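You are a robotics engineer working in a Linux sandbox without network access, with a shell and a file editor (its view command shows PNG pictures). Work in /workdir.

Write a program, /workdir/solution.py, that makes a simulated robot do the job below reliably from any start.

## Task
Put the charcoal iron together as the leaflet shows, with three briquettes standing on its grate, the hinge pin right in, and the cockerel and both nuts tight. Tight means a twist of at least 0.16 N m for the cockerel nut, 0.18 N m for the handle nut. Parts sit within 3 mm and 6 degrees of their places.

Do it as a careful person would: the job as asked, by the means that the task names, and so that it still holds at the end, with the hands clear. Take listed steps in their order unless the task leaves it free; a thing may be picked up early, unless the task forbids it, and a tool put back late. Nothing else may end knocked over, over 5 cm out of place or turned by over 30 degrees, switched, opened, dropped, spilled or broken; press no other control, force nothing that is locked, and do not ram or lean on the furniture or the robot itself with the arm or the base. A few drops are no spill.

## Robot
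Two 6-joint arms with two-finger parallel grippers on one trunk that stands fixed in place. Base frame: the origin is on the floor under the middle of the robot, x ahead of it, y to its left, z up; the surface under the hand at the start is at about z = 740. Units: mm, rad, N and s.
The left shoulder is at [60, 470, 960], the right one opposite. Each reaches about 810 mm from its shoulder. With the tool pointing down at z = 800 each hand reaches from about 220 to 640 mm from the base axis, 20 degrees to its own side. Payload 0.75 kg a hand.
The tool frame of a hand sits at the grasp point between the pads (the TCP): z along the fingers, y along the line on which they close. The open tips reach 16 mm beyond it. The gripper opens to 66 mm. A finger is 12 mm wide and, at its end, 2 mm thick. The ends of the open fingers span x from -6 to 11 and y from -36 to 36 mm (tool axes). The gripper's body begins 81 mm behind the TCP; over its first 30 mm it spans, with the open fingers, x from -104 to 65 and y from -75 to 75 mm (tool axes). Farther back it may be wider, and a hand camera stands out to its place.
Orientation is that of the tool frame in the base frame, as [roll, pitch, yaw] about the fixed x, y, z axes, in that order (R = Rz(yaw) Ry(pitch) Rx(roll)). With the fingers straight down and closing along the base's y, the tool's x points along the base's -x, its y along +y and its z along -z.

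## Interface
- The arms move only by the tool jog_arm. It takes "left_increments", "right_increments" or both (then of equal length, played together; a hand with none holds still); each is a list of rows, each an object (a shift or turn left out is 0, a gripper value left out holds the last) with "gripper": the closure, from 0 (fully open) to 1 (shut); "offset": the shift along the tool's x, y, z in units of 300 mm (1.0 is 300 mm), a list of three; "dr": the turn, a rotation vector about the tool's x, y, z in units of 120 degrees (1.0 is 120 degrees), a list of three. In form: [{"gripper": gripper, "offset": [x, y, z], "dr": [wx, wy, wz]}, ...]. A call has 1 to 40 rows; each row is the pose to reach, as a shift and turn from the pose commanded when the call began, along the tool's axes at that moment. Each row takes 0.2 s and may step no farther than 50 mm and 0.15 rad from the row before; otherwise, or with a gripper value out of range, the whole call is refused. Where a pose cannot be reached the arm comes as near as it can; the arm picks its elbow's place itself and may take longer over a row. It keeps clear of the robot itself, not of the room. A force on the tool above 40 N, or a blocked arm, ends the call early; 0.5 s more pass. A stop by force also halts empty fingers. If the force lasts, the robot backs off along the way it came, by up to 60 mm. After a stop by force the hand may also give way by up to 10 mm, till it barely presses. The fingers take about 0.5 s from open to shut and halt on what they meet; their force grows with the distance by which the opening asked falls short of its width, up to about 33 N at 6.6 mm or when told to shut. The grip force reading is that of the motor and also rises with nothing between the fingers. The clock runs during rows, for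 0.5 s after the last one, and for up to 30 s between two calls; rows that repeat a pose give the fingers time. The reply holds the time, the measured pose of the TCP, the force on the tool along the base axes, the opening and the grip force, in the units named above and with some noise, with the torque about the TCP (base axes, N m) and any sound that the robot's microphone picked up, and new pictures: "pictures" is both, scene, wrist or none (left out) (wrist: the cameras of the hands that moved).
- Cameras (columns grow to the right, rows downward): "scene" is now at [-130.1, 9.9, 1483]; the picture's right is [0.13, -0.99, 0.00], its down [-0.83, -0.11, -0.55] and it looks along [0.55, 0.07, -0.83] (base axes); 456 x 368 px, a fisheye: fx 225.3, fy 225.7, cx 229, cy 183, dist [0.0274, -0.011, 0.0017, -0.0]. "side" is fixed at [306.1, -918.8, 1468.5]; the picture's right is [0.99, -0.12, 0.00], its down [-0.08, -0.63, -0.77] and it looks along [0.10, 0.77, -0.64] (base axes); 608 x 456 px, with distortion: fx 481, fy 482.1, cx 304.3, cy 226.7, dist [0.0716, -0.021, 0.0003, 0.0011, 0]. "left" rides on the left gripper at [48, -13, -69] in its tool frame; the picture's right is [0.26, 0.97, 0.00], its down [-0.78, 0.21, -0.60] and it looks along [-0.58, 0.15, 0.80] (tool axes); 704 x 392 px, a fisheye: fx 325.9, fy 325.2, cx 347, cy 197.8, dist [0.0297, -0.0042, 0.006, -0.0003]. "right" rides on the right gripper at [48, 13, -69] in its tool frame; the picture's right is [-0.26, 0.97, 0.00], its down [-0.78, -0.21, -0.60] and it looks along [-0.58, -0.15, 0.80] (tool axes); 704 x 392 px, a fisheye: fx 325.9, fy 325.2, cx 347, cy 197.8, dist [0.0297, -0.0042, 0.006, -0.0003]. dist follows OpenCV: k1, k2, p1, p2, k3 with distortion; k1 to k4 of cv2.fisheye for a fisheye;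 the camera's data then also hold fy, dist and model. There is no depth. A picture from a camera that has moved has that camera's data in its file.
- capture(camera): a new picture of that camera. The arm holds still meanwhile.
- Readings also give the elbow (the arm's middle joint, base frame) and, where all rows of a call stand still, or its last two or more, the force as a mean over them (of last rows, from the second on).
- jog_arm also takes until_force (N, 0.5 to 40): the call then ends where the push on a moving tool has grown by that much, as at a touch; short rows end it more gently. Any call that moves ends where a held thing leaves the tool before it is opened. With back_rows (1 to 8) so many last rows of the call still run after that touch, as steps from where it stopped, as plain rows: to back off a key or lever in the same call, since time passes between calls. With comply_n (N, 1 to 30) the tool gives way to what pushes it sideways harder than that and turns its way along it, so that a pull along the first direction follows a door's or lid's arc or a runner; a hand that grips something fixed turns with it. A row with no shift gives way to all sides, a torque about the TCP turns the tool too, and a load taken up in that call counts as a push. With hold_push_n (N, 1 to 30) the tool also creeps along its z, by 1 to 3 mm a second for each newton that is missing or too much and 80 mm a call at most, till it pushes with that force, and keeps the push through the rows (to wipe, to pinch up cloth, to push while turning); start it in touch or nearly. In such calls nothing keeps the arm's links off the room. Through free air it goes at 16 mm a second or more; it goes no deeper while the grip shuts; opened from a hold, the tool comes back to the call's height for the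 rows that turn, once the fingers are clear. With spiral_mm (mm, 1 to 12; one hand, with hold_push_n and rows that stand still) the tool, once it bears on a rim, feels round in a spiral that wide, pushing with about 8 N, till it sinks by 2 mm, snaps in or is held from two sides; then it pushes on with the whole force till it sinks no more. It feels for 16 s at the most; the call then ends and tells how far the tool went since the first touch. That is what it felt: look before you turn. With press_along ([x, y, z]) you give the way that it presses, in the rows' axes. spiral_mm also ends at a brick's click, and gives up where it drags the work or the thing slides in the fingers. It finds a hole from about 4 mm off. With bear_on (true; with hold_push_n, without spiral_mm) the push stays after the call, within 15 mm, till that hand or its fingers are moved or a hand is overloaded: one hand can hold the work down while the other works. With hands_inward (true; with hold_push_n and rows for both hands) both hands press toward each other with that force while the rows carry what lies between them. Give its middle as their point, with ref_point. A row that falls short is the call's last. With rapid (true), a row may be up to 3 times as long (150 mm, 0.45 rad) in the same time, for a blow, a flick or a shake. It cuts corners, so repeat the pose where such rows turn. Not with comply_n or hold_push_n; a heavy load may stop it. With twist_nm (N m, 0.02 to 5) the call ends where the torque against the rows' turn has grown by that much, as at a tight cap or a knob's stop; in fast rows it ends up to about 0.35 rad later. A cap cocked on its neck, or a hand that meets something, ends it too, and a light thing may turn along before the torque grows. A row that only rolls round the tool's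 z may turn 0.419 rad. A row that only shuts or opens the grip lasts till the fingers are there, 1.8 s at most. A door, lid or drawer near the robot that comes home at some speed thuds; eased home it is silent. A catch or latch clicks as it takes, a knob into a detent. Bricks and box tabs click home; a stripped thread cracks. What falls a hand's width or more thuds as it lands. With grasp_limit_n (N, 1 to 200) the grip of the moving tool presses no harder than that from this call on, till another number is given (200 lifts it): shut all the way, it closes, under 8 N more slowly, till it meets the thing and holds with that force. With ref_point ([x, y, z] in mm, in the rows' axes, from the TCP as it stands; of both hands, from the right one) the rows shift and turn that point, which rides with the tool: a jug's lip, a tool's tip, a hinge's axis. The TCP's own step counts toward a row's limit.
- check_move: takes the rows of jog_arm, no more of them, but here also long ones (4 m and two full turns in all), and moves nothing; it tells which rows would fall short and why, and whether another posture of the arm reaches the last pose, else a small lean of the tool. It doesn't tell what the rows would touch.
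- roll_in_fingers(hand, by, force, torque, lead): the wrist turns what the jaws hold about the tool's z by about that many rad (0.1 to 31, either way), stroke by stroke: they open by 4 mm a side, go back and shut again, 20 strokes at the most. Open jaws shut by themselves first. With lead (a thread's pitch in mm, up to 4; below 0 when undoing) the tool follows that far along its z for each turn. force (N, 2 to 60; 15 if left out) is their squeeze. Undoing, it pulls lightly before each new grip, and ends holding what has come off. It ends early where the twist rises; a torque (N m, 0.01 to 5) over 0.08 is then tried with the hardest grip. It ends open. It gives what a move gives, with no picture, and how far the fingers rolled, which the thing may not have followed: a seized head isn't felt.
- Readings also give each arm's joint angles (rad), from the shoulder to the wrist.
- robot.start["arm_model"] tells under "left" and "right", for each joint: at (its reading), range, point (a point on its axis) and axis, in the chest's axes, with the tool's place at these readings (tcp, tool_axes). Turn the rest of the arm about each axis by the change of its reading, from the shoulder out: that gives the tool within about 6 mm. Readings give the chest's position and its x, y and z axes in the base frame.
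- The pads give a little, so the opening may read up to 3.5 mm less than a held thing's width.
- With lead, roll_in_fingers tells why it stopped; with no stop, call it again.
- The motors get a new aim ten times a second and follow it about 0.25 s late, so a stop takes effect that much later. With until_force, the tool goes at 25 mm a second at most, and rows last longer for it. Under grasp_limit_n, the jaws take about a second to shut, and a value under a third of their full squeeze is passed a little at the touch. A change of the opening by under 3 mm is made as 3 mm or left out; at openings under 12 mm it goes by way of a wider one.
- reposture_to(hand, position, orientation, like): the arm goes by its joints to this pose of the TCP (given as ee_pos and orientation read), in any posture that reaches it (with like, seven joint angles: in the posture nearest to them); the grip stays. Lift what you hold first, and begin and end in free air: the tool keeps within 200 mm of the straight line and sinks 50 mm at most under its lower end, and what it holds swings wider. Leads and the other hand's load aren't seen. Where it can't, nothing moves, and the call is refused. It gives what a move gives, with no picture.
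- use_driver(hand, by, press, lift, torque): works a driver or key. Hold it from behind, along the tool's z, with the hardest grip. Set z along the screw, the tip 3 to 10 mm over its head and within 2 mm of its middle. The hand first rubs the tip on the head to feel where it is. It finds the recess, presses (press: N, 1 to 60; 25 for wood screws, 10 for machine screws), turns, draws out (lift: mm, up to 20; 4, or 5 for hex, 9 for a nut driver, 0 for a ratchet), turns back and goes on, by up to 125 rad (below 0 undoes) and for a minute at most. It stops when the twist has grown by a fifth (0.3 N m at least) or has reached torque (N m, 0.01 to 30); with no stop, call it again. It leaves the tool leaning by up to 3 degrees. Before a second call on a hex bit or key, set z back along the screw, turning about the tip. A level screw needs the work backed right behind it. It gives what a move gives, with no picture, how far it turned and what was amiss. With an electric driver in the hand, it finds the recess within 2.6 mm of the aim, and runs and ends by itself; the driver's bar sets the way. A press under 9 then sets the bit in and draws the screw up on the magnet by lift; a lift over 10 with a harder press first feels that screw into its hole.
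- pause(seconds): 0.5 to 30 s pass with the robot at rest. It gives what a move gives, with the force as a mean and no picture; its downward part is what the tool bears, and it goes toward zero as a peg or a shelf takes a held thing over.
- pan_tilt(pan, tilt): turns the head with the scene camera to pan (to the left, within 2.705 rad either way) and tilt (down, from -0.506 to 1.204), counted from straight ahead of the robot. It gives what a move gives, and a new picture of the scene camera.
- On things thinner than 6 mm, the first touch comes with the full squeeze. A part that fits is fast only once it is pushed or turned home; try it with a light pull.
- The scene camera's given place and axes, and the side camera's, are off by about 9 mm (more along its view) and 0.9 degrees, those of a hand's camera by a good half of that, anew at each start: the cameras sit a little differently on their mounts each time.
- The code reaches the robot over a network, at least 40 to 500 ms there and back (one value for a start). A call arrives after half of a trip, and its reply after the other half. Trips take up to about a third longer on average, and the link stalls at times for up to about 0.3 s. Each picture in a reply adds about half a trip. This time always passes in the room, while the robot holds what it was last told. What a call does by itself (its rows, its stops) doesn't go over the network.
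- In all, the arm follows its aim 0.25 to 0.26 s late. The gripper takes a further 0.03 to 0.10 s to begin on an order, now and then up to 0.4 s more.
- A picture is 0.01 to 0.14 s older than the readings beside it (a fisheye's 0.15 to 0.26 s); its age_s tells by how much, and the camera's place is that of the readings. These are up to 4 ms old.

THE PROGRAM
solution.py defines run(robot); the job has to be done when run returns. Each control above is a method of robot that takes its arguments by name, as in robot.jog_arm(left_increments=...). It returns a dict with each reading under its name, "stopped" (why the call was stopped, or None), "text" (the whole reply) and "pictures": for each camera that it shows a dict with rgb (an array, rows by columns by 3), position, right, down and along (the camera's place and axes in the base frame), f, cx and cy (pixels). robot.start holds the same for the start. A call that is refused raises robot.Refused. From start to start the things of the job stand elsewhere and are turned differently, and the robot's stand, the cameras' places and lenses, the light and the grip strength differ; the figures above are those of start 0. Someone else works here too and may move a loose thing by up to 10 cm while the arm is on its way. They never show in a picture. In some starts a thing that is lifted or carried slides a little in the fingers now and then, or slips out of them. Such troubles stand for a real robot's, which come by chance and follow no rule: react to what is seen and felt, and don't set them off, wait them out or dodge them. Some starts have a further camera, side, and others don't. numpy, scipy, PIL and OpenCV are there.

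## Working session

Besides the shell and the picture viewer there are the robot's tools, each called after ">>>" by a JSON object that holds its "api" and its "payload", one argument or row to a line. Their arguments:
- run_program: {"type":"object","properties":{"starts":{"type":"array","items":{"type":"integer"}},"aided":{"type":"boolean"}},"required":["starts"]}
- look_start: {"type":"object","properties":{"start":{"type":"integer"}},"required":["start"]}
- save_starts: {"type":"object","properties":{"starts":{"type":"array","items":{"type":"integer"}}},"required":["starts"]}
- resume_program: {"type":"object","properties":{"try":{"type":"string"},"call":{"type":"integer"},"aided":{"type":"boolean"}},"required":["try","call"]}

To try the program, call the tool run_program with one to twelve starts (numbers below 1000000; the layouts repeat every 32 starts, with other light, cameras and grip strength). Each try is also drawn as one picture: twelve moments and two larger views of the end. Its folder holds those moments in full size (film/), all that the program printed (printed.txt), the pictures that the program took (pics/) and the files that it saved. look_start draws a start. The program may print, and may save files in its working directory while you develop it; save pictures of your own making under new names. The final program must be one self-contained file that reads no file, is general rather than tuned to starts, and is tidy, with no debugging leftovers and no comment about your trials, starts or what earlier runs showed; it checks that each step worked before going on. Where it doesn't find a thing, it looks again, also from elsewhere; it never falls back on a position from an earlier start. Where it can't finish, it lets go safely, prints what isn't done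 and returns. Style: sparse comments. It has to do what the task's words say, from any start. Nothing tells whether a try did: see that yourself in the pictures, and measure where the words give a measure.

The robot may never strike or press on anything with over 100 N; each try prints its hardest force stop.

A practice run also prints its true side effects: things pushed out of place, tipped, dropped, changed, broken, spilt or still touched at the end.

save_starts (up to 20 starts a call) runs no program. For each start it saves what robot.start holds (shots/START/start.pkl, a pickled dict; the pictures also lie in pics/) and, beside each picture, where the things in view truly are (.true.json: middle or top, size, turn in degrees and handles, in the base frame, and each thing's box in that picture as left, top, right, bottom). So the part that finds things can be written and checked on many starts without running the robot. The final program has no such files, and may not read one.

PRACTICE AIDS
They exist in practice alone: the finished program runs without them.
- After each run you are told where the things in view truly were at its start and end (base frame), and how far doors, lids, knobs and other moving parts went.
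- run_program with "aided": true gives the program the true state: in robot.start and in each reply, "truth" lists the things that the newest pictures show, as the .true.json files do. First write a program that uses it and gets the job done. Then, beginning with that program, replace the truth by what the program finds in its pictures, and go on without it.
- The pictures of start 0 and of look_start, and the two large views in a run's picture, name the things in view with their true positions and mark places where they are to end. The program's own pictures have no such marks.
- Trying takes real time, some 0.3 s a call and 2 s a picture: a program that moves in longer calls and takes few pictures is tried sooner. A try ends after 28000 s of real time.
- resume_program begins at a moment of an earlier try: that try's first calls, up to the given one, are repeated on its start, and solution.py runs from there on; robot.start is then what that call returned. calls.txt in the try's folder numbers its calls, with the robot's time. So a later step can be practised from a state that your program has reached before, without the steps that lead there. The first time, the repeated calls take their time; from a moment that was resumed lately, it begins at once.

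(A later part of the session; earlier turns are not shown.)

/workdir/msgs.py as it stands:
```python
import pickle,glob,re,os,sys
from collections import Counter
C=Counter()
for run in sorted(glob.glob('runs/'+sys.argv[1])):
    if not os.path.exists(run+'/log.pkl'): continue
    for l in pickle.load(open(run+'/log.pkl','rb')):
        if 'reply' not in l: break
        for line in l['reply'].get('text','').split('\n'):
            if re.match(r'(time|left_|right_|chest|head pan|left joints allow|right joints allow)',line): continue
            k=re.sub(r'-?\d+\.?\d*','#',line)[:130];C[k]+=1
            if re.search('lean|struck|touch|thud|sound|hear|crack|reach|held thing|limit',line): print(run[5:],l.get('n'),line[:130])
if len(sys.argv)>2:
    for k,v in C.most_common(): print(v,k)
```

```bash
cd /workdir; cat src/i_plan.py; cat devtail.py; cat lib.py; ls runs | tail -20
```

```text
# Planning grips, and where the heavy body is dragged to

LIFTS = shift(z=np.array([0, 12, 30, 55]))
FIRST_LOOK = shift(z=40), shift(z=-65)
BENCH = np.arange(290, 460, 15), np.arange(-210, 151, 15), np.arange(-180, 180, 12)
UNCHECKED = 0.7
BERTH = 110  # nearer to the iron, a loose thing may be hard to get at
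RELAY = {COVER: 16, SHIELD: 16, GRATE: 6}  # what it costs to set a part down and take it anew
FOOTING, GYRATION = np.array([95.0, 0, 0]), 65.0


def effort(arm, tools, opening, weight=0.0):
    """What tool poses cost by reach, lean and view, apart from the things around; infinite if impossible."""
    cost = np.full(tools.shape[:-2], np.inf)
    sane = (tools[..., 2, 2] < -0.3) & (abs(tools[..., 2, 1]) < 0.55)
    T = tools[sane]
    q, slack = arm.solve(T, weight)
    w = opening / 2 + 2
    P = carry(T, [(-1.5, w, 16), (-1.5, -w, 16), (8.4, w, 16), (8.4, -w, 16), (67, 13 * arm.side, -57), (-109, 0, -89),
                  (-109, 0, -150), (-29, 78, -78), (-29, -78, -78), (29, 78, -78), (29, -78, -78)])
    platform = np.maximum(P[..., 0] - 185, P[..., 2] - 835).min(-1)
    clear = np.minimum(P[..., 2].min(-1) - TABLE, platform)
    sight = T[:, 2, :3] @ [-0.45, 0, 0.89]
    cost[sane] = np.where((slack > 0.02) & (clear > 0.3), 0.1 / (abs(slack) + 0.05) + 2 * (1 + T[:, 2, 2])
                          + 0.7 * (1 + sight) + 0.03 * abs(q[:, 5]) + np.maximum(2 - platform / 8, 0), np.inf)
    return cost


def well_held(thing):
    """Whether a held part may go to its seat without being set down and taken anew."""
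    slip = untwist(inv(thing.grip.pads) @ thing.local @ thing.pads)
    mm, degrees = (5, 7) if thing.kind in STROKES else (7, 25)
    return thing.kind in RELAY or (thing.fumbles < 2 and norm(slip[:3]) < mm and norm(slip[3:]) < degrees * DEG)


def cheapest_chain(cost, grip_cost, fee, ending):
    """The cheapest places and grips, in turn, from place 0 to an ending, with up to three stops."""
    after, options, plans = ending, [], []
    for _ in range(4):
        put = (cost + after[:, None]).argmin(0)
        onward = cost + grip_cost + cost[put, np.arange(len(put))] + after[put]
        options.insert(0, (onward.argmin(1), put))
        chain, place = [], 0
        for grips, places in options:
            chain += [(place, grips[place]), (places[grips[place]], grips[place])]
            place = chain[-1][0]
        plans.append((onward[0].min(), chain))
        after = fee + onward.min(1)
    return min(plans, key=lambda plan: plan[0])


def footprint(P):
    """Roughly the distance of points, in the iron's frame, from the body as seen from above."""
    rear = np.where(P[..., 2] > 10, -22, 0)
    return np.maximum(abs(P[..., 1]) - half_width(P[..., 0]), np.maximum(rear - P[..., 0], P[..., 0] - 220))


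@lru_cache(None)
def pulls(x, y):
    """How the body slides, step by step, when it is pulled in various directions at a point, and which of these push.

    A grip near the middle can steer it.
    """
    arm = np.array([x, y, 0]) - FOOTING
    middle = norm(arm) < 30
    aside, steer = mesh(np.arange(-180, 180, 15), [-0.0015, 0, 0.0015]) if middle else (np.arange(-105, 106, 15), 0)
    v = turn(Z, heading(arm) + aside)[:, :3, 0]
    spin = np.outer(steer, Z) if middle else np.cross(arm, v) / GYRATION ** 2
    step = twist(15 * np.c_[v, spin] / norm(v + np.cross(spin, arm), axis=1)[:, None])
    paths = frame(FOOTING) @ np.stack([np.linalg.matrix_power(step, n) for n in range(1, 17)], 1) @ frame(-FOOTING)
    return paths, (steer != 0) if middle else abs(aside) > 90


def spoilt(poses):
    """What it costs to leave the body near poses in which it could not be worked on."""
    x, y, yaw = np.meshgrid(*BENCH, indexing="ij")
    return sum(12 * np.exp(-((x - p[0]) ** 2 + (y - p[1]) ** 2) / 50 ** 2 - (wrap(yaw - heading(T[:, 0])) / 30) ** 2)
               for T in poses for p in [carry(T, FOOTING)])


class Planner(Shop):
    def __init__(self, robot):
        super().__init__(robot)
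        self.reserved, self.shunned, self.stuck, self.failures = [], [], [], Counter()

    def loose_things(self):
        return [t for t in self.things if t.parent is None and t.kind not in (*FIXED, BODY, SHIELD) and t not in self.stuck]

    def lidded(self):
        return next((lid for lid in self.all(COVER) if isinstance(lid.parent, Thing)), None)

    def spots(self, thing):
        """Free poses on the table where a thing could be set down, and what each costs."""
        free = np.uint8(self.inland > 16)
        for P in self.reserved + self.shunned + [carry(t.pose, t.shape.corners) for t in self.things if t is not thing]:
            cv2.fillConvexPoly(free, cv2.convexHull(np.int32(cell_of(P).round())), 0)
        space = np.uint8(np.minimum(CELL * cv2.distanceTransform(free, cv2.DIST_L2, 3), 255))
        places = shift(*mesh(np.arange(280, 640, 30), np.arange(-540, 541, 30)), TABLE)
        places = places[pick(space, cell_of(places[:, :3, 3])) * 255 > 18]
        poses, fees = [], []
        rests = thing.kind.rests + thing.kind.tumbles[:thing.kind in self.fallen]
        for rank, (rest, period) in enumerate(r for r in rests if carry(r[0], thing.shape.corners)[:, 2].min() < 1):
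            T = (places[:, None] @ turn(Z, np.arange(0, period, 30)) @ rest).reshape(-1, 4, 4)
            room = 255 * pick(space, cell_of(carry(T, thing.shape.skin(15)))).min(1)
            poses.append(T[room > 12])
            fees.append(1.5 + (rank > 0) + 8 / room[room > 12] + norm(carry(poses[-1], thing.shape.centre) - thing.centre, axis=1) / 500)
        return np.concatenate(poses), np.concatenate(fees)

    def anywhere(self, thing):
        """A pose low over a free spot, for a thing that is held so that it cannot be stood on the table."""
        arm = thing.parent
        places = np.unique(carry(self.spots(thing)[0], thing.shape.centre)[:, :2].round(-1), axis=0)
        height = TABLE + 1 + max(16, carry(thing.local, thing.shape.corners)[:, 2].max())
        tools = (shift(*places.T, height)[:, None] @ attitude(np.arange(0, 360, 45))).reshape(-1, 4, 4)
        tools = tools[np.argsort(effort(arm, tools, arm.gap, arm.weight))[:150]]
        gaps = self.gaps(arm, tools, arm.gap + 10, thing)
        return tools[np.minimum(np.min([gap for key, gap in gaps.items() if key], 0), 20).argmax()] @ thing.local

    def hindrance(self, arm, thing, pose, grip, way, skip):
        """What the things around add to the cost of a grip at a pose, and the gaps to them."""
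        tool = pose @ grip.T
        tools = way @ tool
        q, slack = arm.solve(tools, thing.kind.weight)
        if slack.min() < 0.01 or abs(np.diff(q, axis=0)).max() > 1.5:
            return np.inf, {}
        if way is LIFTS:
            tools = np.concatenate([tools, [FIRST_LOOK[0] @ tool @ FIRST_LOOK[1]]])
        gaps = {key: gap.min() for key, gap in self.gaps(arm, tools, grip.release, skip=[thing]).items()}
        least = min(gap + 1.5 * (key is None or key in self.all(BOARD) + self.all(STAND)) + 6 * (key is None) for key, gap in gaps.items() if key not in skip)
        needed = 1.5 if grip in thing.kind.grips else -0.5
        return np.inf if least < needed or gaps[None] < needed - 1.3 else 2.5 * max(1 - least / 10, 0) ** 2 + 0.05 / (slack.min() + 0.05), gaps

    @lru_cache(None)
    def grips(self, kind, arm):
        """The grips in which the hand keeps off the part itself."""
        return [g for g in kind.grips if min(
            separation(shape, g.T[None], 4, kind.shape, np.eye(4))[0] - margin
            for shape, margin in ((finger_shape(g.opening), 0.2), (palm_shape(arm.side), 2))) > 0]

    def within_reach(self, thing):
        return any(np.isfinite(effort(arm, LIFTS[:, None] @ thing.pose @ thing.kind.same @ grip.T, grip.opening).max(0)).any()
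                   for arm in self.arms for grip in self.grips(thing.kind, arm))

    def plan(self, thing, goal, way=None, skip=()):
        """The grips and puts that take a thing to its goal or, if no way in is given, aside to wait for that."""
        kind = thing.kind
        holds = [(arm, grip) for arm in self.arms for grip in self.grips(kind, arm)]
        grip_cost = [grip.cost + self.failures[arm, grip] for arm, grip in holds]
        if thing.parent:
            holds.append((thing.parent, Grip(inv(thing.local), thing.grip.width, thing.grip.final and well_held(thing))))
            grip_cost.append(0)
        for stops in (False, True)[way is None:]:
            spots, fees = self.spots(thing) if stops else (np.zeros((0, 4, 4)), np.zeros(0))
            poses = np.concatenate([[thing.pose, goal], spots])[:, None] @ kind.same
            cost = np.stack([effort(arm, poses @ grip.T, grip.opening, kind.weight) for arm, grip in holds], -1)
            cost[1, :, [not grip.final for _, grip in holds]] = np.inf
            cost, checked = cost + UNCHECKED, {}
            if thing.parent:
                cost[0], cost[0, 0, -1], checked[0, 0, len(holds) - 1] = np.inf, 0, {}
            least, fee = cost.min(1), np.r_[np.inf, np.inf, fees]
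            ending = np.r_[np.inf, 0, fees + np.inf]
            if way is None:
                ending = fee + (least + np.minimum(least[1], 2 + RELAY.get(kind, 3)))[:, :len(holds) - bool(thing.parent)].min(1)
            for _ in range(500):
                total, chain = cheapest_chain(least, np.array(grip_cost), fee, ending)
                chain = [(place, cost[place, :, hold].argmin(), hold) for place, hold in chain]
                fresh = [link for link in chain if link not in checked]
                if total > (40 if stops else 6.5):
                    break
                if not fresh:
                    return [SimpleNamespace(arm=holds[h][0], grip=holds[h][1], same=kind.same[s], pose=poses[p, s],
                                            gaps=checked[p, s, h]) for p, s, h in chain]
                p, s, h = fresh[0]
                extra, checked[p, s, h] = self.hindrance(holds[h][0], thing, poses[p, s], holds[h][1], way if p == 1 else LIFTS, skip)
                cost[p, s, h] += extra - UNCHECKED
                least[p, h] = cost[p, :, h].min()
        return None

    def hemmed_in(self, pose):
        """The loose things near this pose of the body that could not be fetched once the iron has grown."""
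        real, found = self.things, []
        for thing in self.loose_things():
            if footprint(carry(inv(pose), thing.centre)) < BERTH:
                step = [s for s in STEPS if s.kind is thing.kind][-1]
                self.things = [t for t in real if t is thing or t.kind in FIXED] + [Thing(BODY, pose, None)]
                self.things += [Thing(s.kind, pose @ s.seat, None) for s in STEPS[COVER_STEP:step.number]]
                found += [thing] * (self.plan(thing, pose @ step.seat, pose @ step.way @ inv(pose @ step.seat)) is None)
                self.things = real
        return found

    def bench_costs(self, steps):
        """What these steps of the assembly would cost with the body at each pose of a grid."""
        x, y, yaw = mesh(*BENCH)
        poses = shift(x, y, TABLE) @ turn(Z, yaw) @ frame(-FOOTING)
        room, crowd = self.obstruction(poses)
        total = np.where(room > 12, 0.0, np.inf)
        for step in sorted(steps, key=lambda s: s.kind not in (COVER, SHIELD, PIN)):
            kind, live = step.kind, np.isfinite(total)
            built = [(BODY.shape, np.eye(4))] + [(s.kind.shape, s.seat) for s in STEPS[:step.number]]
            things = [t for t in self.all(kind) if t.parent is None]
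            costs = []
            for arm in self.arms:
                grips = np.array([g.T for g in self.grips(kind, arm) if g.final])
                pick_up = np.mean([np.minimum(effort(arm, (t.pose @ kind.same)[:, None] @ grips, 30, kind.weight).min(0), 1 + RELAY.get(kind, 3))
                                   for t in things] or np.zeros((1, len(grips))), 0)
                holds = step.way[0] @ kind.same[::1 + len(kind.same) // 20, None] @ grips
                holds, pick_up = holds.reshape(-1, 4, 4), np.tile(pick_up, len(holds))
                hand = finger_shape(kind.grips[0].release), palm_shape(arm.side)
                use = np.flatnonzero((holds[:, 2, 2] < (-0.9 if kind in (SHORT_SLEEVE, LONG_SLEEVE) else -0.3))
                                     & (np.min([separation(part, holds, 8, *other) for part in hand for other in built], 0) > 1.5))
                use = use[::1 + len(use) // 14]
                tools = poses[live, None, None] @ np.stack([holds[use], step.way[-1] @ inv(step.way[0]) @ holds[use]])
                costs.append((effort(arm, tools, 30, kind.weight).max(1) + pick_up[use]).min(1))
            total[live] += np.min(costs, 0)
        total = (total - min(total.min(), 999)).reshape([len(r) for r in BENCH])
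        return total + 0.4 * uniform_filter(np.minimum(total, 20), 3, mode=("nearest", "nearest", "wrap"))

    def obstruction(self, poses):
        """For poses of the body: the room from the table's edge and what must stay, and the loose things too near."""
        loose, back = self.loose_things(), inv(poses)
        room = 255 * pick(self.inland, cell_of(carry(poses, np.c_[mirrored(STATIONS[::2], WIDTHS[::2]), np.zeros(8)]))).min(-1) + 2
        crowd = np.zeros(room.shape, int)
        for thing in self.things:
            if thing.root.kind is not BODY:
                P = carry(thing.pose, thing.shape.skin(14))
                P = P[P[:, 2] < TABLE + 110]
                P[:, 2] = TABLE + 30 * (thing.kind is not BOARD)
                near = norm((carry(poses, FOOTING) - thing.centre)[..., :2], axis=-1) < thing.shape.radius + 150
                gap = np.full(room.shape, 99.0)
                gap[near] = footprint(carry(back[near], np.unique((P / 8).round(), axis=0) * 8)).min(-1)
                if thing in loose:
                    crowd |= (gap < 20) << loose.index(thing)
                else:
                    room = np.minimum(room, gap)
        return room, crowd

    def drags(self, pose, banned):
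        """The single drags of the body from a pose, with their costs and the loose things in their way."""
        found, least = [], min(self.obstruction(pose[None])[0][0] - 1, 12)
        for arm in self.arms:
            best = {}
            for grip in [LUMP] if self.lidded() else self.grips(BODY, arm):
                if (arm, grip) not in banned and np.isfinite(effort(arm, LIFTS @ pose @ grip.T, grip.opening)).all():
                    best.setdefault(tuple(carry(grip.T, [3.4, 0, 7])[:2].round()), []).append(grip)
            for point, grips in best.items():
                paths, awkward = pose @ pulls(*point)[0], pulls(*point)[1]
                tools = paths @ np.array([g.T for g in grips])[:, None, None]
                q, slack = arm.solve(LIFTS[-1] @ tools)
                jumps = abs(np.diff(q, axis=2, prepend=q[:, :, :1])).max(-1) > 1
                cost = np.maximum.accumulate(np.where(jumps | (slack < 0.02), np.inf, effort(arm, tools, 15)), 2)
< truncated lines 253-278 >
...           break
            costs, (there, hope) = np.array([r[0] for r in reached]), worth(np.array([r[3] for r in reached]))
            best = min(best, ((costs + there).min(), reached[(costs + there).argmin()][2]), key=lambda plan: plan[0])
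            beam = []
            for i in np.argsort(costs + hope):
                if all(norm((reached[i][3] - other[3])[:2] @ [[0, 200], [0, 0], [0, 0], [1, 1]], axis=0).max() > 50 for other in beam):
                    beam.append(reached[i])
                if len(beam) == 6:
                    break
        if not np.isfinite(best[0]):
            raise Trouble("no way was found to bring the body within reach")
        return best[1]


# ---- dev only
import pickle,os,time,glob,json,traceback
cv2.setNumThreads(1)
np.set_printoptions(linewidth=200,suppress=True,precision=1)
class Recorder:
    def __init__(s,robot,n=0):
        s.robot=robot;s.start=robot.start;s.Refused=robot.Refused;s.n=n;s.log=[];s.keep('start',{},robot.start)
    def keep(s,name,kw,r):
        s.last=r;r=dict(r);r['pictures']={k:{a:b for a,b in p.items() if a!='rgb'} for k,p in r.get('pictures',{}).items()}
        s.log.append(dict(n=s.n,name=name,kw=kw,reply=r))
    def __getattr__(s,name):
        def f(**kw):
            s.n+=1;r=getattr(s.robot,name)(**kw);s.keep(name,kw,r);return r
        return f
    def save(s): pickle.dump(s.log,open('log.pkl','wb'))
KINDS=[k for f in FAMILIES for k in f]+[STAND,LEAFLET]
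GRIPID={id(g):(k.name,i) for k in KINDS for i,g in enumerate(k.grips)}
class Pk(pickle.Pickler):
    def persistent_id(s,o):
        if isinstance(o,Kind): return 'K',o.name
        if isinstance(o,Step): return 'T',STEPS.index(o)
        if isinstance(o,type) and issubclass(o,Exception): return 'N',''
        if isinstance(o,Shape): return next(('S',k.name) for k in KINDS if k.shape is o)
        if isinstance(o,(View,Recorder)): return 'N',''
        if isinstance(o,Grip) and id(o) in GRIPID: return 'G',GRIPID[id(o)]
        if isinstance(o,type) and o.__name__ in('Job','Arm','Thing','Grip','Fitting'): return 'C',o.__name__
class Unpk(pickle.Unpickler):
    def persistent_load(s,p):
        K={k.name:k for k in KINDS}
        return STEPS[p[1]] if p[0]=='T' else K[p[1]] if p[0]=='K' else K[p[1]].shape if p[0]=='S' else K[p[1][0]].grips[min(p[1][1],len(K[p[1][0]].grips)-1)] if p[0]=='G' else globals()[p[1]] if p[0]=='C' else None
def draw(w,v,z=1.,g=.7):
    im=cv2.resize((255*(v.rgb/255.)**g).astype(np.uint8)[...,::-1],None,fx=z,fy=z,interpolation=cv2.INTER_CUBIC);b=inv(w.camera(v))
    for t in w.things:
        if t.kind in FIXED or norm(carry(b,t.centre))>330: continue
        T=b@t.pose;e=(v.whole if t.parent is v.arm else v).edges_of(t.shape,T,[(o.shape,b@o.pose) for o in w.things if o is not t],pitch=5);uv=v.project(carry(T,e.P))
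        for (x,y),r in zip((uv+.5)*z-.5,e.rim): cv2.circle(im,(int(x*16),int(y*16)),10,((0,0,255) if r else (0,255,0)) if t in v.seen else (255,0,0),-1,16,4)
    return im[::-1,::-1].copy()
def fmt(a):
    if isinstance(a,Arm): return f"{a.name[0]} gap{a.gap:.1f} F{a.force.round()}"
    if isinstance(a,Thing): return a.kind.name+str(a.centre.round())
    if isinstance(a,Grip): return f"w{a.width}"
    if isinstance(a,(float,np.floating)): return f"{a:.1f}"
    return str(a)
def say(*a):
    print(f"{R.n} {R.last['time']:.0f}s",*[fmt(x) for x in a],file=LOG,flush=True)
def ckname(r): return f"{r['time']:.0f}_{r['left_ee_pos'][0]:.0f}_{r['right_ee_pos'][0]:.0f}"
class Stop(Exception): pass
def TRACE(w,what,*a):
    if what=='step':
        for arm in w.arms: arm.reply=dict(arm.reply,pictures={})
        w.call=R.n;w.sig=np.r_[R.last['time'],R.last['left_ee_pos'],R.last['right_ee_pos']]
        os.makedirs('ck',exist_ok=True);Pk(open(f'ck/{R.n}.pkl','wb')).dump(w);np.save(f'ck/{R.n}.npy',w.sig)
        say('== CK',len(w.fitted),f'cpu{time.process_time():.0f}')
        if len(w.fitted)>=STOP_AT: raise Stop
        if STOP_HELD and len(w.fitted)>=STOP_AT-1 and any(a.held and a.held.grip.final for a in w.arms): raise Stop
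    elif what=='look':
        v,wanted,seen=a;os.makedirs('dbg',exist_ok=True)
        cv2.imwrite(f'dbg/{R.n:04d}.jpg',draw(w,v,1.5),[cv2.IMWRITE_JPEG_QUALITY,88])
        ts=list(wanted)+[t for t in [v.arm.held] if t and t not in wanted]
        say('look',v.arm.name[0],*[f"{t.kind.name}:{v.seen[t].score:.2f}/{v.seen[t].share:.2f}{v.seen[t].error[:3]}{v.seen[t].error[3:]/DEG}" if t in v.seen else t.kind.name+':-' for t in ts])
    elif what=='watch':
        f=a[0];d=inv(f.base.pose@f.place(f.step.entry+6.5)@inv(f.same)@f.step.tip)@f.thing.pose@inv(f.same)@f.step.tip;d=untwist(d);say('watch',d[:3],d[3:]/DEG)
    elif what=='identify': say('identify missing',[k.name for k in w.missing()])
    elif what=='plan': say('plan',a[0],' '.join(f"{l.arm.name[0]}{angle((l.pose@l.grip.T)[:3,2],-Z):.0f}@{carry(l.pose,a[0].shape.centre)[:2].round()}" for l in a[1]) if a[1] else 'NONE')
    elif what=='drags':
        at=lambda T:f"{carry(T,FOOTING)[:2].round()}{heading(T[:,0]):.0f}"
        say('drags',at(a[0].pose),*[f"{d.arm.name[0]}{d.grip.T[:2,3].round()}n{len(d.path)}->{at(d.path[-1])}c{int(d.crowd).bit_count()}" for d in a[1]])
    elif what=='dragged':
        at=lambda T:f"{carry(T,FOOTING)[:2].round()}{heading(T[:,0]):.0f}"
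        say('dragged',at(a[0].pose),'hand',at(a[2]),'plan',at(a[1].path[-1]))
    elif what=='drag': say(what,a[0],a[0].miss(),untwist(inv(forward(a[0].side,a[0].goal))@a[0].pose)[3:]/DEG,a[0].reply['stopped'])
    elif what=='seated': say(what,a[0],a[1][:3],a[1][3:]/DEG,f'score{a[2].score:.2f} n{a[2].count:.0f} share{a[2].share:.2f}')
    else: say(what,*a)
_print=print
def print(*a,**k):
    if 'file' in k: return _print(*a,**k)
    _print(f"{R.n} {R.last['time']:.0f}s",*a);say('!!',*a)
def run(robot):
    global R,LOG
    LOG=open('trace.txt','w');R=Recorder(robot);job=None
    if robot.start['time']>5:
        r=robot.start;sig=np.r_[r['time'],r['left_ee_pos'],r['right_ee_pos']]
        fs=sorted(glob.glob('/workdir/runs/*/ck/*.npy'),key=os.path.getmtime)[::-1]
        f=min(fs,key=lambda f:norm((np.load(f)-sig)*([.02]+[1]*6)).round(1));_print('resume',f[14:],norm(np.load(f)-sig).round(1))
        job=Unpk(open(f[:-3]+'pkl','rb')).load();R.n=job.call;job.setbacks=Trouble,robot.Refused;job.screens=[];[(t.__dict__.setdefault('fumbles',0),t.__dict__.setdefault('pads',t.grip and inv(t.local)@t.grip.pads)) for t in job.things]
        for a in job.arms: a.robot=R;a.take(dict(r,pictures={}));a.drag=DRAG.copy() if '016_' in f else a.drag;a.sag=a.sag*('016_' not in f)
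    try:
        job=job or Job(R);done=job.work();job.retire();_print('FINISHED' if done else 'GAVE UP')
    except Stop: pass
    except Exception: say(traceback.format_exc());_print(traceback.format_exc()[-400:])
    finally: R.save();_print('fitted',len(job.fitted),'calls',R.n,'t',R.last['time'],'cpu',round(time.process_time()))
import pickle,json,glob,time,os,sys
from plot import plot,grid
for f in sorted(glob.glob('/workdir/src/*.py')): exec(compile(open(f).read(),f,'exec'))
def TRACE(*a): pass
np.set_printoptions(linewidth=200,suppress=True,precision=2)
TR=pickle.load(open('/workdir/truth0.pkl','rb'))
def gam(im,g=.6): return (255*(im/255.)**g).astype(np.uint8)
def pack(ims,path='/workdir/v/a.png',W=1900):
    rows=[[]];w=0
    for i in ims:
        if w+i.shape[1]>W and rows[-1]: rows.append([]);w=0
        rows[-1].append(i);w+=i.shape[1]
    R=[np.hstack([cv2.copyMakeBorder(i,0,max(j.shape[0] for j in r)-i.shape[0],0,0,0) for i in r]) for r in rows]
    W=max(r.shape[1] for r in R)
    cv2.imwrite(path,np.vstack([cv2.copyMakeBorder(r,0,0,0,W-r.shape[1],0) for r in R]))
def rpose(r,h): return frame(r[h+'_ee_pos'],Rotation.from_euler('xyz',r[h+'_orientation']).as_matrix())
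TN={'body':'charcoal iron body','lid':'iron lid','grate':'fire grate','briquette':'charcoal briquette','shutter':'air shutter','hinge pin':'hinge pin','cockerel':'cockerel nut','short sleeve':'short sleeve','long sleeve':'long sleeve','shield':'heat shield','handle':'wooden handle','nut':'handle nut'}
def draw(w,v,z=1.,things=None,g=.7):
    im=cv2.resize(gam(v.rgb,g)[...,::-1],None,fx=z,fy=z,interpolation=cv2.INTER_CUBIC);b=inv(w.camera(v))
    im=(im*(.6+.4/255*cv2.resize(v.free,im.shape[1::-1]))[...,None]).astype(np.uint8)
    for t in things or w.things:
        T=b@t.pose;e=(v.whole if t.parent is v.arm else v).edges_of(t.shape,T,[(o.shape,b@o.pose) for o in w.things if o is not t],pitch=3);uv=v.project(carry(T,e.P))
        for (x,y),r in zip((uv+.5)*z-.5,e.rim): cv2.circle(im,(int(x*16),int(y*16)),10,((0,0,255) if r else (0,255,0)) if t in v.seen else (255,0,0),-1,16,4)
    return im[::-1,::-1].copy()
def report(w,st):
    out=[];A=[];B=[]
    near=lambda t:min((np.array(x['centre']) for x in TR[st%32] if x['name']==TN.get(t.kind.name)),key=lambda c:norm(c-t.centre))
    ts=[t for t in w.things if t.kind.name in TN]
    D=np.array([t.centre-near(t) for t in ts]);C=np.array([np.r_[t.centre[:2]-[450,0],300] for t in ts])/300;ok=norm(D,axis=1)<18
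    M=np.linalg.lstsq(C[ok],D[ok],rcond=None)[0];R=D-C@M
    for k in [k for f in FAMILIES for k in f]:
        if len(w.all(k))<k.count: out.append(f'MISSING {k.name}')
        for t in w.all(k):
            if t in ts:
                d=R[ts.index(t)]
                out.append(f"{k.name[:3]}{100*getattr(t,'rating',0):.0f}"+(f' {np.round(d,0)}' if norm(d)>2.5 and not(k is NUT and norm(d)>30) else ''))
    return ' '.join(out)+f' off {M[2].round()}'
def load_log(run):
    L=pickle.load(open(f'/workdir/runs/{run}/log.pkl','rb'))
    fs={k:sorted(glob.glob(f'/workdir/runs/{run}/pics/*_{k}.png')) for k in('left','right','scene','side')}
    for l in L:
        for k,p in l['reply']['pictures'].items(): p['file']=fs[k].pop(0) if fs[k] else None
    return L
def with_rgb(l):
    r=dict(l['reply']);r['pictures']={k:dict(p,rgb=cv2.imread(p['file'])[...,::-1].copy()) for k,p in r['pictures'].items()};return r
def survey_log(run,n=14):
    L=load_log(run);w=Planner(SimpleNamespace(start=L[0]['reply']));V=[]
    for l in L[1:]:
        for k in l['reply']['pictures']:
            if k in('left','right') and len(V)<n:
                a=w.arms[k=='right'];a.take(with_rgb(l));V.append(w.open_view(a))
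    return w,V

class Pk(pickle.Pickler):
    def persistent_id(s,o):
        if isinstance(o,Kind): return 'K',o.name
        if isinstance(o,Shape):
            return next(('S',k.name) for k in KINDS if k.shape is o)
        if isinstance(o,View) or type(o).__name__=='Recorder': return 'N',''
        if isinstance(o,Grip) and id(o) in GRIPID: return 'G',GRIPID[id(o)]
class Unpk(pickle.Unpickler):
    def find_class(s,m,n): return globals()[n] if n in('Job','Planner','Arm','Thing','Grip') else Job if n=='Dry' else super().find_class(m,n)
    def persistent_load(s,p):
        K={k.name:k for k in KINDS}
        return K[p[1]] if p[0]=='K' else K[p[1]].shape if p[0]=='S' else K[p[1][0]].grips[p[1][1]] if p[0]=='G' else None
KINDS=[k for f in FAMILIES for k in f]+[STAND,LEAFLET]
GRIPID={id(g):(k.name,i) for k in KINDS for i,g in enumerate(k.grips)}
def dump(w,path):
    for a in w.arms: a.reply=dict(a.reply,pictures={})
    Pk(open(path,'wb')).dump(w)
def why(w,t,pose=None,way=None,top=6):
    pose=t.pose if pose is None else pose;k=t.kind;rows=[]
    for arm in w.arms:
        for g in w.grips(k,arm):
            if way is not None and not g.final: continue
            c=effort(arm,pose@k.same@g.T,g.opening,k.weight)
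            for s in np.argsort(c)[:24]:
                if np.isfinite(c[s]):
                    e,gaps=w.hindrance(arm,t,pose@k.same[s],g,LIFTS if way is None else way,())
                    worst=sorted(gaps.items(),key=lambda x:x[1])[:2]
                    rows.append((c[s]+e if np.isfinite(e) else 99-min(gaps.values(),default=-50),f"{arm.name[0]} g{k.grips.index(g)} w{g.width} lean{angle((pose@k.same[s]@g.T)[:3,2],-Z):.0f} c{c[s]:.1f} e{e:.1f} "+' '.join(f"{'table' if o is None else 'platform' if o is PLATFORM else o.kind.name}{v:.1f}" for o,v in worst)))
    print(' ',k.name,carry(pose,k.shape.centre).round(),len(rows),'options');[print('    ',r[1]) for r in sorted(rows)[:top]]
def load(path): return Unpk(open(path,'rb')).load()
def topview(w,extra=(),z=.6):
    im=cv2.cvtColor(np.uint8(150+100*(w.inland>0)),cv2.COLOR_GRAY2BGR);im=cv2.resize(im,None,fx=3*z,fy=3*z)
    px=lambda P:np.int32(cell_of(P)*3*z)
    for t in w.things: cv2.fillConvexPoly(im,cv2.convexHull(px(carry(t.pose,t.shape.corners))),[(60,60,60),(200,120,0),(0,170,220),(0,0,200),(130,180,230),(255,255,255)][t.kind.tone]) if t.kind in FIXED else 0
    for t in w.things: cv2.fillConvexPoly(im,cv2.convexHull(px(carry(t.pose,t.shape.corners))),[(60,60,60),(200,120,0),(0,170,220),(0,0,200),(130,180,230),(255,255,255)][t.kind.tone]) if t.kind not in FIXED else 0
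    for P,c in extra: cv2.polylines(im,[cv2.convexHull(px(P))],True,c,1)
    return im.transpose(1,0,2)[::-1,::-1][:,int(120*z):-int(120*z)].copy()
class Unpk2(Unpk):
    def persistent_load(s,p): return globals()[p[1]] if p[0]=='C' else KINDS[[k.name for k in KINDS].index(p[1][0])].grips[0] if p[0]=='G' else super().persistent_load(p)
def loadck(run,n): return Unpk2(open(f'/workdir/runs/{run}/ck/{n}.pkl','rb')).load()
def rectify(v,T,xs,ys,z,k=8):
    x,y=np.meshgrid(np.arange(xs[0],xs[1],1/k),np.arange(ys[1],ys[0],-1/k));uv=v.project(carry(T,np.dstack([x,y,0*x+z]).reshape(-1,3))).reshape(*x.shape,2)
    im=cv2.remap(gam(v.rgb)[...,::-1].copy(),np.float32(uv),None,cv2.INTER_CUBIC)
    for a in range(int(np.ceil(xs[0]/10))*10,xs[1],10): cv2.line(im,((a-xs[0])*k,0),((a-xs[0])*k,12),(0,0,255));cv2.putText(im,str(a),((a-xs[0])*k+2,24),0,.45,(0,0,255))
    for a in range(int(np.ceil(ys[0]/10))*10,ys[1],10): cv2.line(im,(0,(ys[1]-a)*k),(12,(ys[1]-a)*k),(0,0,255));cv2.putText(im,str(a),(14,(ys[1]-a)*k),0,.45,(0,0,255))
    return im
class Unpk3(Unpk2):
    def persistent_load(s,p): return STEPS[p[1]] if p[0]=='T' else [k for k in KINDS if k.name==p[1][0]][0].grips[p[1][1]] if p[0]=='G' else super().persistent_load(p)
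    def find_class(s,m,n): return globals()[n] if n=='Fitting' else super().find_class(m,n)
def loadck(run,n):
    w=Unpk3(open(f'/workdir/runs/{run}/ck/{n}.pkl','rb')).load();w.__dict__.setdefault('screens',[]);return w
def cks(run): return sorted(int(os.path.basename(f)[:-4]) for f in glob.glob(f'/workdir/runs/{run}/ck/*.pkl'))
def pictures(w,L,a,b):
    "yields (n,arm) with the logged reply taken, for the calls a<n<=b that have a picture"
    for l in L:
        if a<l['n']<=b:
            r=with_rgb(l)
            for arm in w.arms: arm.take(r)
            for k in r['pictures']:
                if k in('left','right'): yield l['n'],w.arms[k=='right']
028_start100
028_start111
028_start119
028_start137
029_start132
029_start140
029_start143
029_start151
030_start134
030_start148
030_start158
030_start159
031_start1
031_start14
031_start3
031_start9
032_start166
032_start172
032_start180
032_start190
```

```bash
cd /workdir; python3 msgs.py '032_*' | cut -c1-200; python3 msgs.py '030_*' | cut -c1-200;python3 msgs.py '029_*' | cut -c1-200
```

```text
032_start180 270 stopped in row 4 (left hand): the held thing left the tool; the commanded pose is now the measured one
032_start190 94 stopped in row 7 (right hand): the held thing left the tool; the commanded pose is now the measured one
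030_start148 172 stopped in row 5 (left hand): the held thing left the tool; the commanded pose is now the measured one
030_start148 397 stopped in row 4 (right hand): the held thing left the tool; the commanded pose is now the measured one
030_start148 588 stopped in row 4 (left hand): the held thing left the tool; the commanded pose is now the measured one
030_start148 698 stopped in row 22 (right hand): the held thing left the tool; the commanded pose is now the measured one
029_start132 437 stopped in row 1 (right hand): the force on the tool passed its limit at 40 N (the readings are from after the stop); the commande
029_start140 444 the right forearm leant on something, up to 7 N
029_start140 445 the right forearm leant on something, up to 15 N
029_start140 446 the right forearm leant on something, up to 20 N
029_start140 447 the right forearm leant on something, up to 20 N
```

```bash
cd /workdir; awk '$1>=105 && $1<=185' runs/032_start172/trace.txt | cut -c1-170
```

```text
106 302s look l grate:0.64/0.72[ 0.5 -0.2  0.7][0.4 0.1 0.1]
107 304s look l grate:0.61/0.56[-0.1 -0.1  0.2][0.1 0.1 0.1]
108 306s look l grate:0.60/0.55[ 0.3 -0.2  0.4][-0.2  0.2 -0. ]
110 309s reached l gap62.0 F[-6.  2.  2.] [-0.1 -0.8  0.9]
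111 310s close l gap51.5 F[-2.  1.  3.] w51.9
112 313s look l grate:0.53/0.55[0.1 0.2 0.1][-0.1 -0.   0.1]
112 313s == CK 1 cpu71
112 313s plan grate[557. 308. 823.] l0@[557. 308.] l0@[364.  73.]
115 326s look l body:0.65/0.29[ 0.9 -1.1  0.3][-0.1  0.2 -0. ] grate:0.53/0.55[-0.1  0.1 -0.2][-0.1 -0.2 -0. ]
116 329s look l body:0.65/0.34[ 0.2  0.3 -0. ][-0.   0.2  0.1] grate:0.52/0.55[-0.1  0.1 -0.1][-0.  -0.1  0. ]
117 331s look l body:0.64/0.35[ 0.6 -0.3 -0.5][-0.2  0.   0. ] grate:0.53/0.55[-0.   0.  -0.1][-0.  -0.1 -0. ]
118 333s approach l gap51.5 F[ 1. -1.  0.] [-0.3  0.6 -0.4]
119 334s slide l gap51.5 F[ 2. -3.  2.] 55.5 [-0.5  1.  -1.4] 1.4
120 336s slide l gap51.5 F[-0.  2.  7.] 51.5 [-0.3  1.3 -4.9] 4.9
122 342s felt l gap51.5 F[-1.  0.  6.] 51.5 [-0.6  1.3 -3.8] 3.8
124 348s felt l gap51.5 F[ 2. -2.  8.] 51.5 [-0.7  2.5 -3.2] 3.2
125 350s slide l gap51.8 F[-4.  5.  9.] 42.0 [-0.9  1.8 -9.1] 9.1
127 356s felt l gap51.8 F[-0. -0.  7.] 42.0 [-0.9  1.7 -4.9] 8.9
129 363s felt l gap51.8 F[-1.  1.  9.] 42.0 [-1.   1.8 -4.5] 8.8
130 364s !! Trying again: the grate stuck 51 mm from its seat
130 364s == CK 1 cpu73
130 364s plan grate[364.  74. 853.] l0@[364.  74.] l0@[364.  73.]
131 367s look l body:0.67/0.25[ 1.1 -0.1 -1.2][ 0.2 -0.1  0.1] grate:0.52/0.56[-2.1  0.5  5.7][-0.1  3.  -0.3]
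132 370s look l body:0.62/0.33[ 0.9 -0.2 -0.7][-0.3  0.1  0.1] grate:0.52/0.56[-1.9  0.5  4.9][-0.   2.8 -0.3]
133 372s look l body:0.61/0.35[ 0.2 -0.1 -0.4][-0.2  0.1  0. ] grate:0.51/0.56[-1.6  0.3  4. ][-0.   2.4 -0.2]
137 383s watch [ 1.5  0.5 -2.6] [ 0.1  0.1 -0. ]
137 383s look r body:0.44/0.78[-1.1  0.7 -0.6][0.2 0.1 0.1] grate:0.46/0.80[-2.1  0.7  5.2][ 0.3  2.  -0.6]
137 383s watch [ 0.5  0.5 -0.6] [ 0.6  1.7 -0.6]
140 392s approach l gap51.8 F[-6.  8. -4.] [ 0.2 -0.7 -0. ]
141 393s slide l gap51.8 F[-2.  5.  4.] 55.5 [-0.7  0.5 -2.9] 2.9
142 395s slide l gap51.8 F[-3.  4.  9.] 51.5 [-0.9  0.9 -6.7] 6.7
144 401s felt l gap51.8 F[-3.  3.  6.] 51.5 [-0.9  2.2 -4.7] 6.3
146 407s felt l gap51.8 F[-0. -0.  7.] 51.5 [-0.6  3.3 -4.8] 6.6
147 409s !! Trying again: the grate stuck 58 mm from its seat
147 409s == CK 1 cpu76
147 409s plan grate[363.  74. 854.] l3@[363.  74.] l3@[364.  73.]
148 411s look l body:0.72/0.24[ 1.6  0.  -0.6][0.  0.3 0.2] grate:0.53/0.55[ 0.1 -0.7 -1.7][-0.2 -0.1  0.5]
149 413s look l body:0.82/0.33[ 1.3  0.2 -1.6][0.1 0.1 0.1] grate:0.53/0.56[ 0.1 -0.5 -0.5][-0.  -0.2  0.4]
150 416s look l body:0.85/0.35[ 0.5  0.4 -1.2][ 0.1 -0.2 -0. ] grate:0.53/0.55[ 0.1 -0.4 -0.3][-0.  -0.2  0.3]
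154 426s watch [ 1.   0.5 -2.7] [ 0.2 -0.5  0.1]
154 426s look r body:0.44/0.76[-2.  -0.3  0.6][ 0.2 -0.1  0.3] grate:0.48/0.79[-0.8 -0.5  1.6][0.3 0.2 0.1]
154 426s watch [ 1.   0.5 -2.2] [ 0.4 -0.4  0.2]
157 435s approach l gap51.8 F[ 2. -2. -0.] [-1.1 -0.8  2.8]
159 438s approach l gap51.8 F[-2.  3. -2.] [-0.6 -0.2 -0.5]
160 439s slide l gap51.8 F[-2.  1. -1.] 55.5 [-0.4 -0.2 -0.9] 0.9
161 440s slide l gap51.8 F[-1. -0. -1.] 51.5 [-0.4  0.6 -1.4] 1.4
162 442s slide l gap51.8 F[ 1.  0. -1.] 42.0 [-0.4  0.7 -0.6] 0.6
163 444s slide l gap51.8 F[ 0. -1.  0.] 32.5 [-0.   0.4 -1.7] 1.7
164 445s slide l gap51.8 F[ 2. -1. -2.] 23.0 [-0.4  1.5 -0.9] 0.9
165 447s slide l gap51.8 F[ 0. -1. -1.] 13.5 [-0.1  1.1 -0.7] 0.7
166 448s slide l gap51.8 F[ 0. -1. -1.] 4.0 [ 0.   1.2 -1.4] 1.4
168 451s bear l gap51.8 F[-1.  1.  8.] -0.5 [-0.1  1.1 -3. ]
171 456s == CK 1 cpu79
172 457s look l grate:0.52/0.71[ 0.1 -0.3 -0.4][-0.2  0.1 -0.1]
172 457s seated grate[365.  75. 779.] [ 0.1 -0.4 -0.4] [-0.2  0.1 -0.1] score0.52 n1567 share0.71
172 457s == CK 2 cpu82
172 457s plan briquette[664. 200. 762.] l30@[664. 200.] l30@[550. 300.] l0@[550. 300.] l0@[359. 120.]
174 470s look l briquette:0.82/0.63[-0.  -0.8 -0.7][ 0.2  0.1 -0.3]
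175 472s look l briquette:0.81/0.80[ 0.3 -0.3 -0.3][-0.2 -0.1 -0.3]
176 474s look l briquette:0.82/0.98[ 0.2 -0.2 -0.3][ 0.2  0.3 -0.1]
178 476s reached l gap42.8 F[-9.  5.  2.] [ 0.2 -0.4 -0.6]
179 478s close l gap32.2 F[-8.  4.  3.] w32.9
180 480s look l briquette:0.73/1.00[ 0.5 -0.5  0.1][-0.2 -0.1 -0.2]
180 480s == CK 2 cpu83
180 480s plan briquette[664. 200. 816.] l30@[664. 200.] l30@[550. 300.] l0@[550. 300.] l0@[359. 120.]
181 485s look l briquette:0.67/1.00[0.  0.1 0. ][0.5 0.3 0.1]
185 491s bear l gap32.2 F[-4.  2.  8.] 0.0 [-0.9  0.3 -3.5]
```

```bash
cd /workdir; for r in runs/028_* runs/029_* runs/030_* runs/032_*; do echo == $r; awk '/== CK 7 /{f=1} /== CK 8 /{f=0} f' $r/trace.txt | grep -E "bear|pulled|!!|approach|felt" | cut -c1-120; done
```

```text
== runs/028_start100
== runs/028_start111
== runs/028_start119
439 1132s bear r gap34.6 F[-10.   2.  16.] -0.2 [-1.9  0.3 -3.3]
457 1178s bear r gap34.8 F[-7. -2. 10.] 0.4 [-1.5  0.  -3.9]
477 1234s approach r gap7.5 F[-5. -9.  3.] [-3.6 -0.3 -3.1]
479 1241s felt r gap7.5 F[ -5. -10.   6.] 7.4 [-2.7 -0.1 -4.9] 8.0
480 1246s felt r gap7.5 F[ -6. -11.   5.] 7.4 [-0.9 -0.5 -4.9] 7.9
481 1248s !! Trying again: the cockerel did not go on its stud
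485 1257s approach r gap7.5 F[ 0. -1.  8.] [-0.1  0.2 -3. ]
487 1264s felt r gap7.8 F[ -5. -10.   4.] 7.4 [-1.9 -1.4 -5.2] 8.4
488 1269s felt r gap7.8 F[ -5. -10.   3.] 7.4 [-1.5 -1.7 -5. ] 8.4
489 1270s !! Trying again: the cockerel did not go on its stud
493 1279s approach r gap7.3 F[-1. -3.  6.] [-0.  -0.7 -2.8]
495 1286s felt r gap7.3 F[ -6. -10.   4.] 7.4 [-1.5 -0.9 -5. ] 7.9
496 1291s felt r gap7.3 F[-5. -9.  2.] 7.4 [-1.1 -1.1 -5.2] 8.2
497 1293s !! Trying again: the cockerel did not go on its stud
501 1302s approach r gap7.3 F[2. 3. 6.] [-0.2 -0.4 -2.2]
503 1308s felt r gap7.3 F[-0. -2.  5.] 7.4 [-1.5 -2.1 -5.1] 7.9
504 1314s felt r gap7.3 F[-1. -4.  4.] 7.4 [-1.2 -1.1 -5.1] 8.1
505 1315s !! Trying again: the cockerel did not go on its stud
512 1335s approach r gap7.3 F[-4. -9.  2.] [-1.1 -1.5 -2.8]
514 1342s felt r gap7.5 F[ -4. -10.   3.] 7.4 [-2.3 -1.1 -5.1] 8.5
515 1347s felt r gap7.5 F[-5. -9.  2.] 7.4 [-1.1 -1.4 -4.9] 8.3
516 1349s !! Trying again: the cockerel did not go on its stud
523 1369s approach r gap7.5 F[0. 1. 9.] [-0.5 -1.  -2.7]
525 1376s felt r gap7.5 F[-3. -8.  2.] 7.4 [-1.6 -2.3 -5.1] 8.6
526 1381s felt r gap7.5 F[-3. -7.  2.] 7.4 [ 0.3 -3.6 -4.1] 7.7
527 1382s !! Trying again: the cockerel did not go on its stud
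534 1403s approach r gap7.5 F[-3. -4.  6.] [-0.6  0.6 -2.6]
536 1409s felt r gap7.5 F[-3. -7.  3.] 7.4 [-1.5 -1.8 -5.2] 8.6
537 1415s felt r gap7.5 F[-5. -9.  5.] 7.4 [-0.5 -0.9 -4.7] 8.3
538 1416s !! Trying again: the cockerel did not go on its stud
545 1436s approach r gap7.5 F[0. 3. 8.] [-0.7 -1.5 -2.7]
547 1443s felt r gap7.5 F[-4. -8.  5.] 7.4 [-1.9 -2.6 -5.1] 8.6
548 1448s felt r gap7.5 F[-4. -8.  3.] 7.4 [-2.  -1.6 -5.1] 8.7
549 1450s !! Trying again: the cockerel did not go on its stud
554 1461s bear r gap7.5 F[-0. -2. 10.] 6.6 [ -2.5  -1.9 -10.1]
== runs/028_start137
404 1041s bear r gap34.8 F[-7.  0. 10.] -0.4 [-0.9  0.7 -3.1]
418 1080s !! Trying again: the place for the cockerel is taken
423 1090s bear r gap35.5 F[-6. -6.  6.] 1.3 [-0.2 -2.  -4.8]
445 1161s approach l gap7.7 F[ 2. -2.  2.] [ 1.2 -0.   1. ]
448 1166s bear l gap7.7 F[ 0. -2.  7.] 0.4 [-1.2  1.4 -4.9]
450 1176s pulled l gap7.7 F[  1.  -0. -15.] False 5.5 0.1
525 1310s !! Trying again: the cockerel was not gripped well
529 1326s !! Trying again: there is no room to grip the cockerel
== runs/029_start132
396 1110s bear r gap33.1 F[-6.  2. 18.] -5.3 [-2.8 -1.9 -5.7]
423 1197s approach r gap7.6 F[ -5. -12.  -2.] [ 0.5 -0.  -1.4]
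427 1203s bear r gap7.6 F[ 2.  4. 13.] 0.4 [-0.7 -1.1 -7.4]
431 1218s pulled r gap7.6 F[ -5.  -7. -17.] False 6.7 0.4
439 1230s !! Trying again: the cockerel was not gripped well
== runs/029_start140
430 1058s bear r gap34.7 F[-1.  1. 13.] 0.7 [-0.6  0.3 -4.2]
446 1094s bear r gap35.9 F[-1. -2.  6.] 16.6 [ -5.7  -3.4 -20.1]
447 1096s !! Trying again: the cockerel did not come down on the table
452 1108s bear r gap35.9 F[1. 3. 3.] -0.1 [-1.9 -1.  -3.4]
479 1176s approach l gap7.6 F[ 4. -6. -3.] [ 0.7 -0.2 -1.8]
481 1178s !! Trying again: the cockerel did not go on its stud
495 1212s approach l gap7.6 F[-3.  4.  0.] [0.7 1.2 0.4]
498 1216s bear l gap7.6 F[-0.  1.  6.] -0.3 [-0.8  0.8 -4.2]
502 1230s pulled l gap7.6 F[ -3.   3. -18.] False 5.1 0.2
== runs/029_start143
307 766s bear r gap35.3 F[ 0. -1.  5.] -0.2 [-0.9 -0.6 -3.3]
336 851s approach l gap7.6 F[-0.  1.  1.] [-0.3 -0.7  0.9]
340 856s bear l gap7.6 F[-4.  4. 13.] -1.6 [-1.2  1.5 -5.4]
344 870s pulled l gap7.6 F[  1.  -1. -16.] False 4.9 0.3
== runs/029_start151
389 1028s bear r gap34.5 F[-2.  2. 17.] -0.1 [-0.4 -0.4 -3.4]
408 1076s bear r gap35.0 F[-7. -0.  9.] -0.7 [-0.1  0.7 -2.8]
435 1158s approach r gap7.5 F[2. 5. 2.] [0.9 0.5 4. ]
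438 1162s bear r gap7.5 F[1. 2. 9.] -0.4 [-0.4 -0.7 -4.1]
442 1176s pulled r gap7.5 F[ -1.   0. -16.] False 6.1 0.0
450 1189s !! Trying again: the cockerel was not gripped well
== runs/030_start134
365 911s bear r gap35.0 F[-7. -4.  6.] 0.8 [-1.  -2.7 -4.3]
375 943s !! Trying again: the cockerel seems to have moved
379 958s !! Trying again: the cockerel seems to have moved
396 1005s bear l gap7.3 F[-3.  1.  9.] 1.6 [-1.6  1.4 -5.1]
413 1044s approach l gap7.7 F[ 0. -1.  2.] [-0.   0.1  0.1]
416 1048s bear l gap7.7 F[ 0.  0. 12.] -1.0 [-1.6  1.4 -4. ]
420 1061s pulled l gap7.7 F[  1.  -1. -14.] False 5.3 0.4
== runs/030_start148
387 970s bear r gap34.5 F[-6. -0. 19.] 0.3 [ 0.5  0.3 -3.8]
397 996s !! Trying again: the right arm was halted: stopped in row 4 (right hand): the held thing left the tool; the com
415 1056s bear r gap35.4 F[-4. -4.  7.] -0.2 [-1.5 -0.5 -3.3]
424 1081s !! Trying again: the cockerel seems to have moved
441 1128s bear l gap7.5 F[-1.  0. 10.] 3.3 [-2.6  1.1 -6.8]
458 1166s approach l gap7.5 F[ 1. -1.  2.] [ 0.  -0.  -1.1]
460 1168s bear l gap7.5 F[-4.  3.  6.] 0.9 [-1.2 -0.5 -3.4]
464 1182s pulled l gap7.5 F[ -1.  -0. -14.] False 6.0 -0.0
== runs/030_start158
== runs/030_start159
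458 1082s bear r gap35.1 F[-5. -0.  7.] -1.0 [-1.6 -0.4 -2.5]
478 1139s approach r gap7.5 F[1. 2. 0.] [-0.7 -0.9 -3.4]
480 1141s approach r gap7.5 F[-0. -3.  2.] [-0.4  0.2 -2.5]
482 1144s approach r gap7.5 F[-2. -5. -1.] [0.4 0.7 1.9]
485 1148s bear r gap7.5 F[1. 4. 6.] 0.4 [-0.7 -1.5 -5.4]
489 1162s pulled r gap7.5 F[ -2.  -4. -16.] False 7.0 0.1
== runs/032_start166
379 938s bear r gap34.9 F[-1.  0.  7.] 0.8 [-1.4 -0.6 -4.3]
398 987s bear l gap7.2 F[ 0. -1.  9.] 2.1 [-2.1  0.8 -5.6]
405 1002s !! Trying again: the cockerel seems to have moved
420 1044s approach l gap7.6 F[-3.  4.  1.] [0.4 0.3 1.2]
422 1047s bear l gap7.6 F[ 0.  1. 10.] 0.2 [-1.1  0.2 -2.7]
426 1061s pulled l gap7.6 F[  1.   1. -15.] False 6.6 0.1
== runs/032_start172
441 1072s bear r gap35.0 F[-8. -8.  6.] 0.6 [-0.8 -1.  -4.1]
463 1139s approach l gap7.4 F[ 0. -1.  2.] [0.  0.4 0.3]
466 1143s bear l gap7.4 F[-0.  0.  8.] -1.8 [ 0.1  1.3 -3.2]
470 1156s pulled l gap7.4 F[  1.  -1. -18.] False 4.8 -0.0
== runs/032_start180
== runs/032_start190
409 1015s bear r gap34.6 F[4. 3. 8.] 1.2 [-1.3 -2.5 -4.7]
424 1051s bear r gap34.6 F[6. 4. 9.] 0.6 [-1.5 -1.9 -4.1]
439 1088s bear r gap34.6 F[10.  8. -5.] 0.6 [-2.1 -1.4 -4.1]
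455 1124s bear r gap34.4 F[-1.  0.  6.] -1.5 [-0.2 -0.8 -2. ]
474 1180s bear r gap34.6 F[-3. -1.  8.] -0.4 [-1.6 -0.8 -3.1]
493 1227s bear r gap7.6 F[-2. -5.  9.] 5.2 [-2.  -4.  -8.7]
514 1286s approach l gap7.6 F[-0.  0.  2.] [-0.7 -1.   0.3]
516 1289s approach l gap7.6 F[-5.  3. -1.] [ 1.2 -0.6  0.6]
518 1292s approach l gap7.6 F[ 1. -1.  2.] [-1.3  0.3 -1.5]
520 1294s approach l gap7.6 F[-0.  1.  2.] [-1.1  0.5 -0.9]
523 1299s bear l gap7.6 F[0. 1. 7.] -0.1 [-0.8  0.4 -2.4]
527 1313s pulled l gap7.6 F[-0. -1. -5.] False 7.6 4.9
531 1326s !! Trying again: the cockerel did not catch on its thread
541 1354s approach l gap7.6 F[-2.  1.  0.] [-0.3 -0.5  1.4]
543 1357s bear l gap7.6 F[-4.  3.  4.] -0.0 [ 0.2  0.7 -2.5]
547 1371s pulled l gap7.6 F[ 3. -3. -5.] False 7.8 4.3
551 1384s !! Trying again: the cockerel did not catch on its thread
557 1401s bear l gap7.6 F[-1.  1.  9.] 0.9 [-0.4  0.4 -4.4]
572 1433s approach l gap7.6 F[-6.  5. -1.] [ 0.3 -0.3  1.6]
574 1436s bear l gap7.6 F[ 0. -1.  6.] 0.6 [ 0.3  0.2 -3.1]
578 1450s pulled l gap7.6 F[ 1. -1. -5.] False 8.1 4.7
582 1463s !! Trying again: the cockerel did not catch on its thread
592 1491s approach l gap7.6 F[-2.  2. -0.] [-0.4  0.9  0.2]
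594 1494s bear l gap7.6 F[-4.  4.  6.] 0.5 [ 0.3  0.8 -3. ]
598 1508s pulled l gap7.6 F[  0.  -0. -16.] False 6.5 -0.0
```

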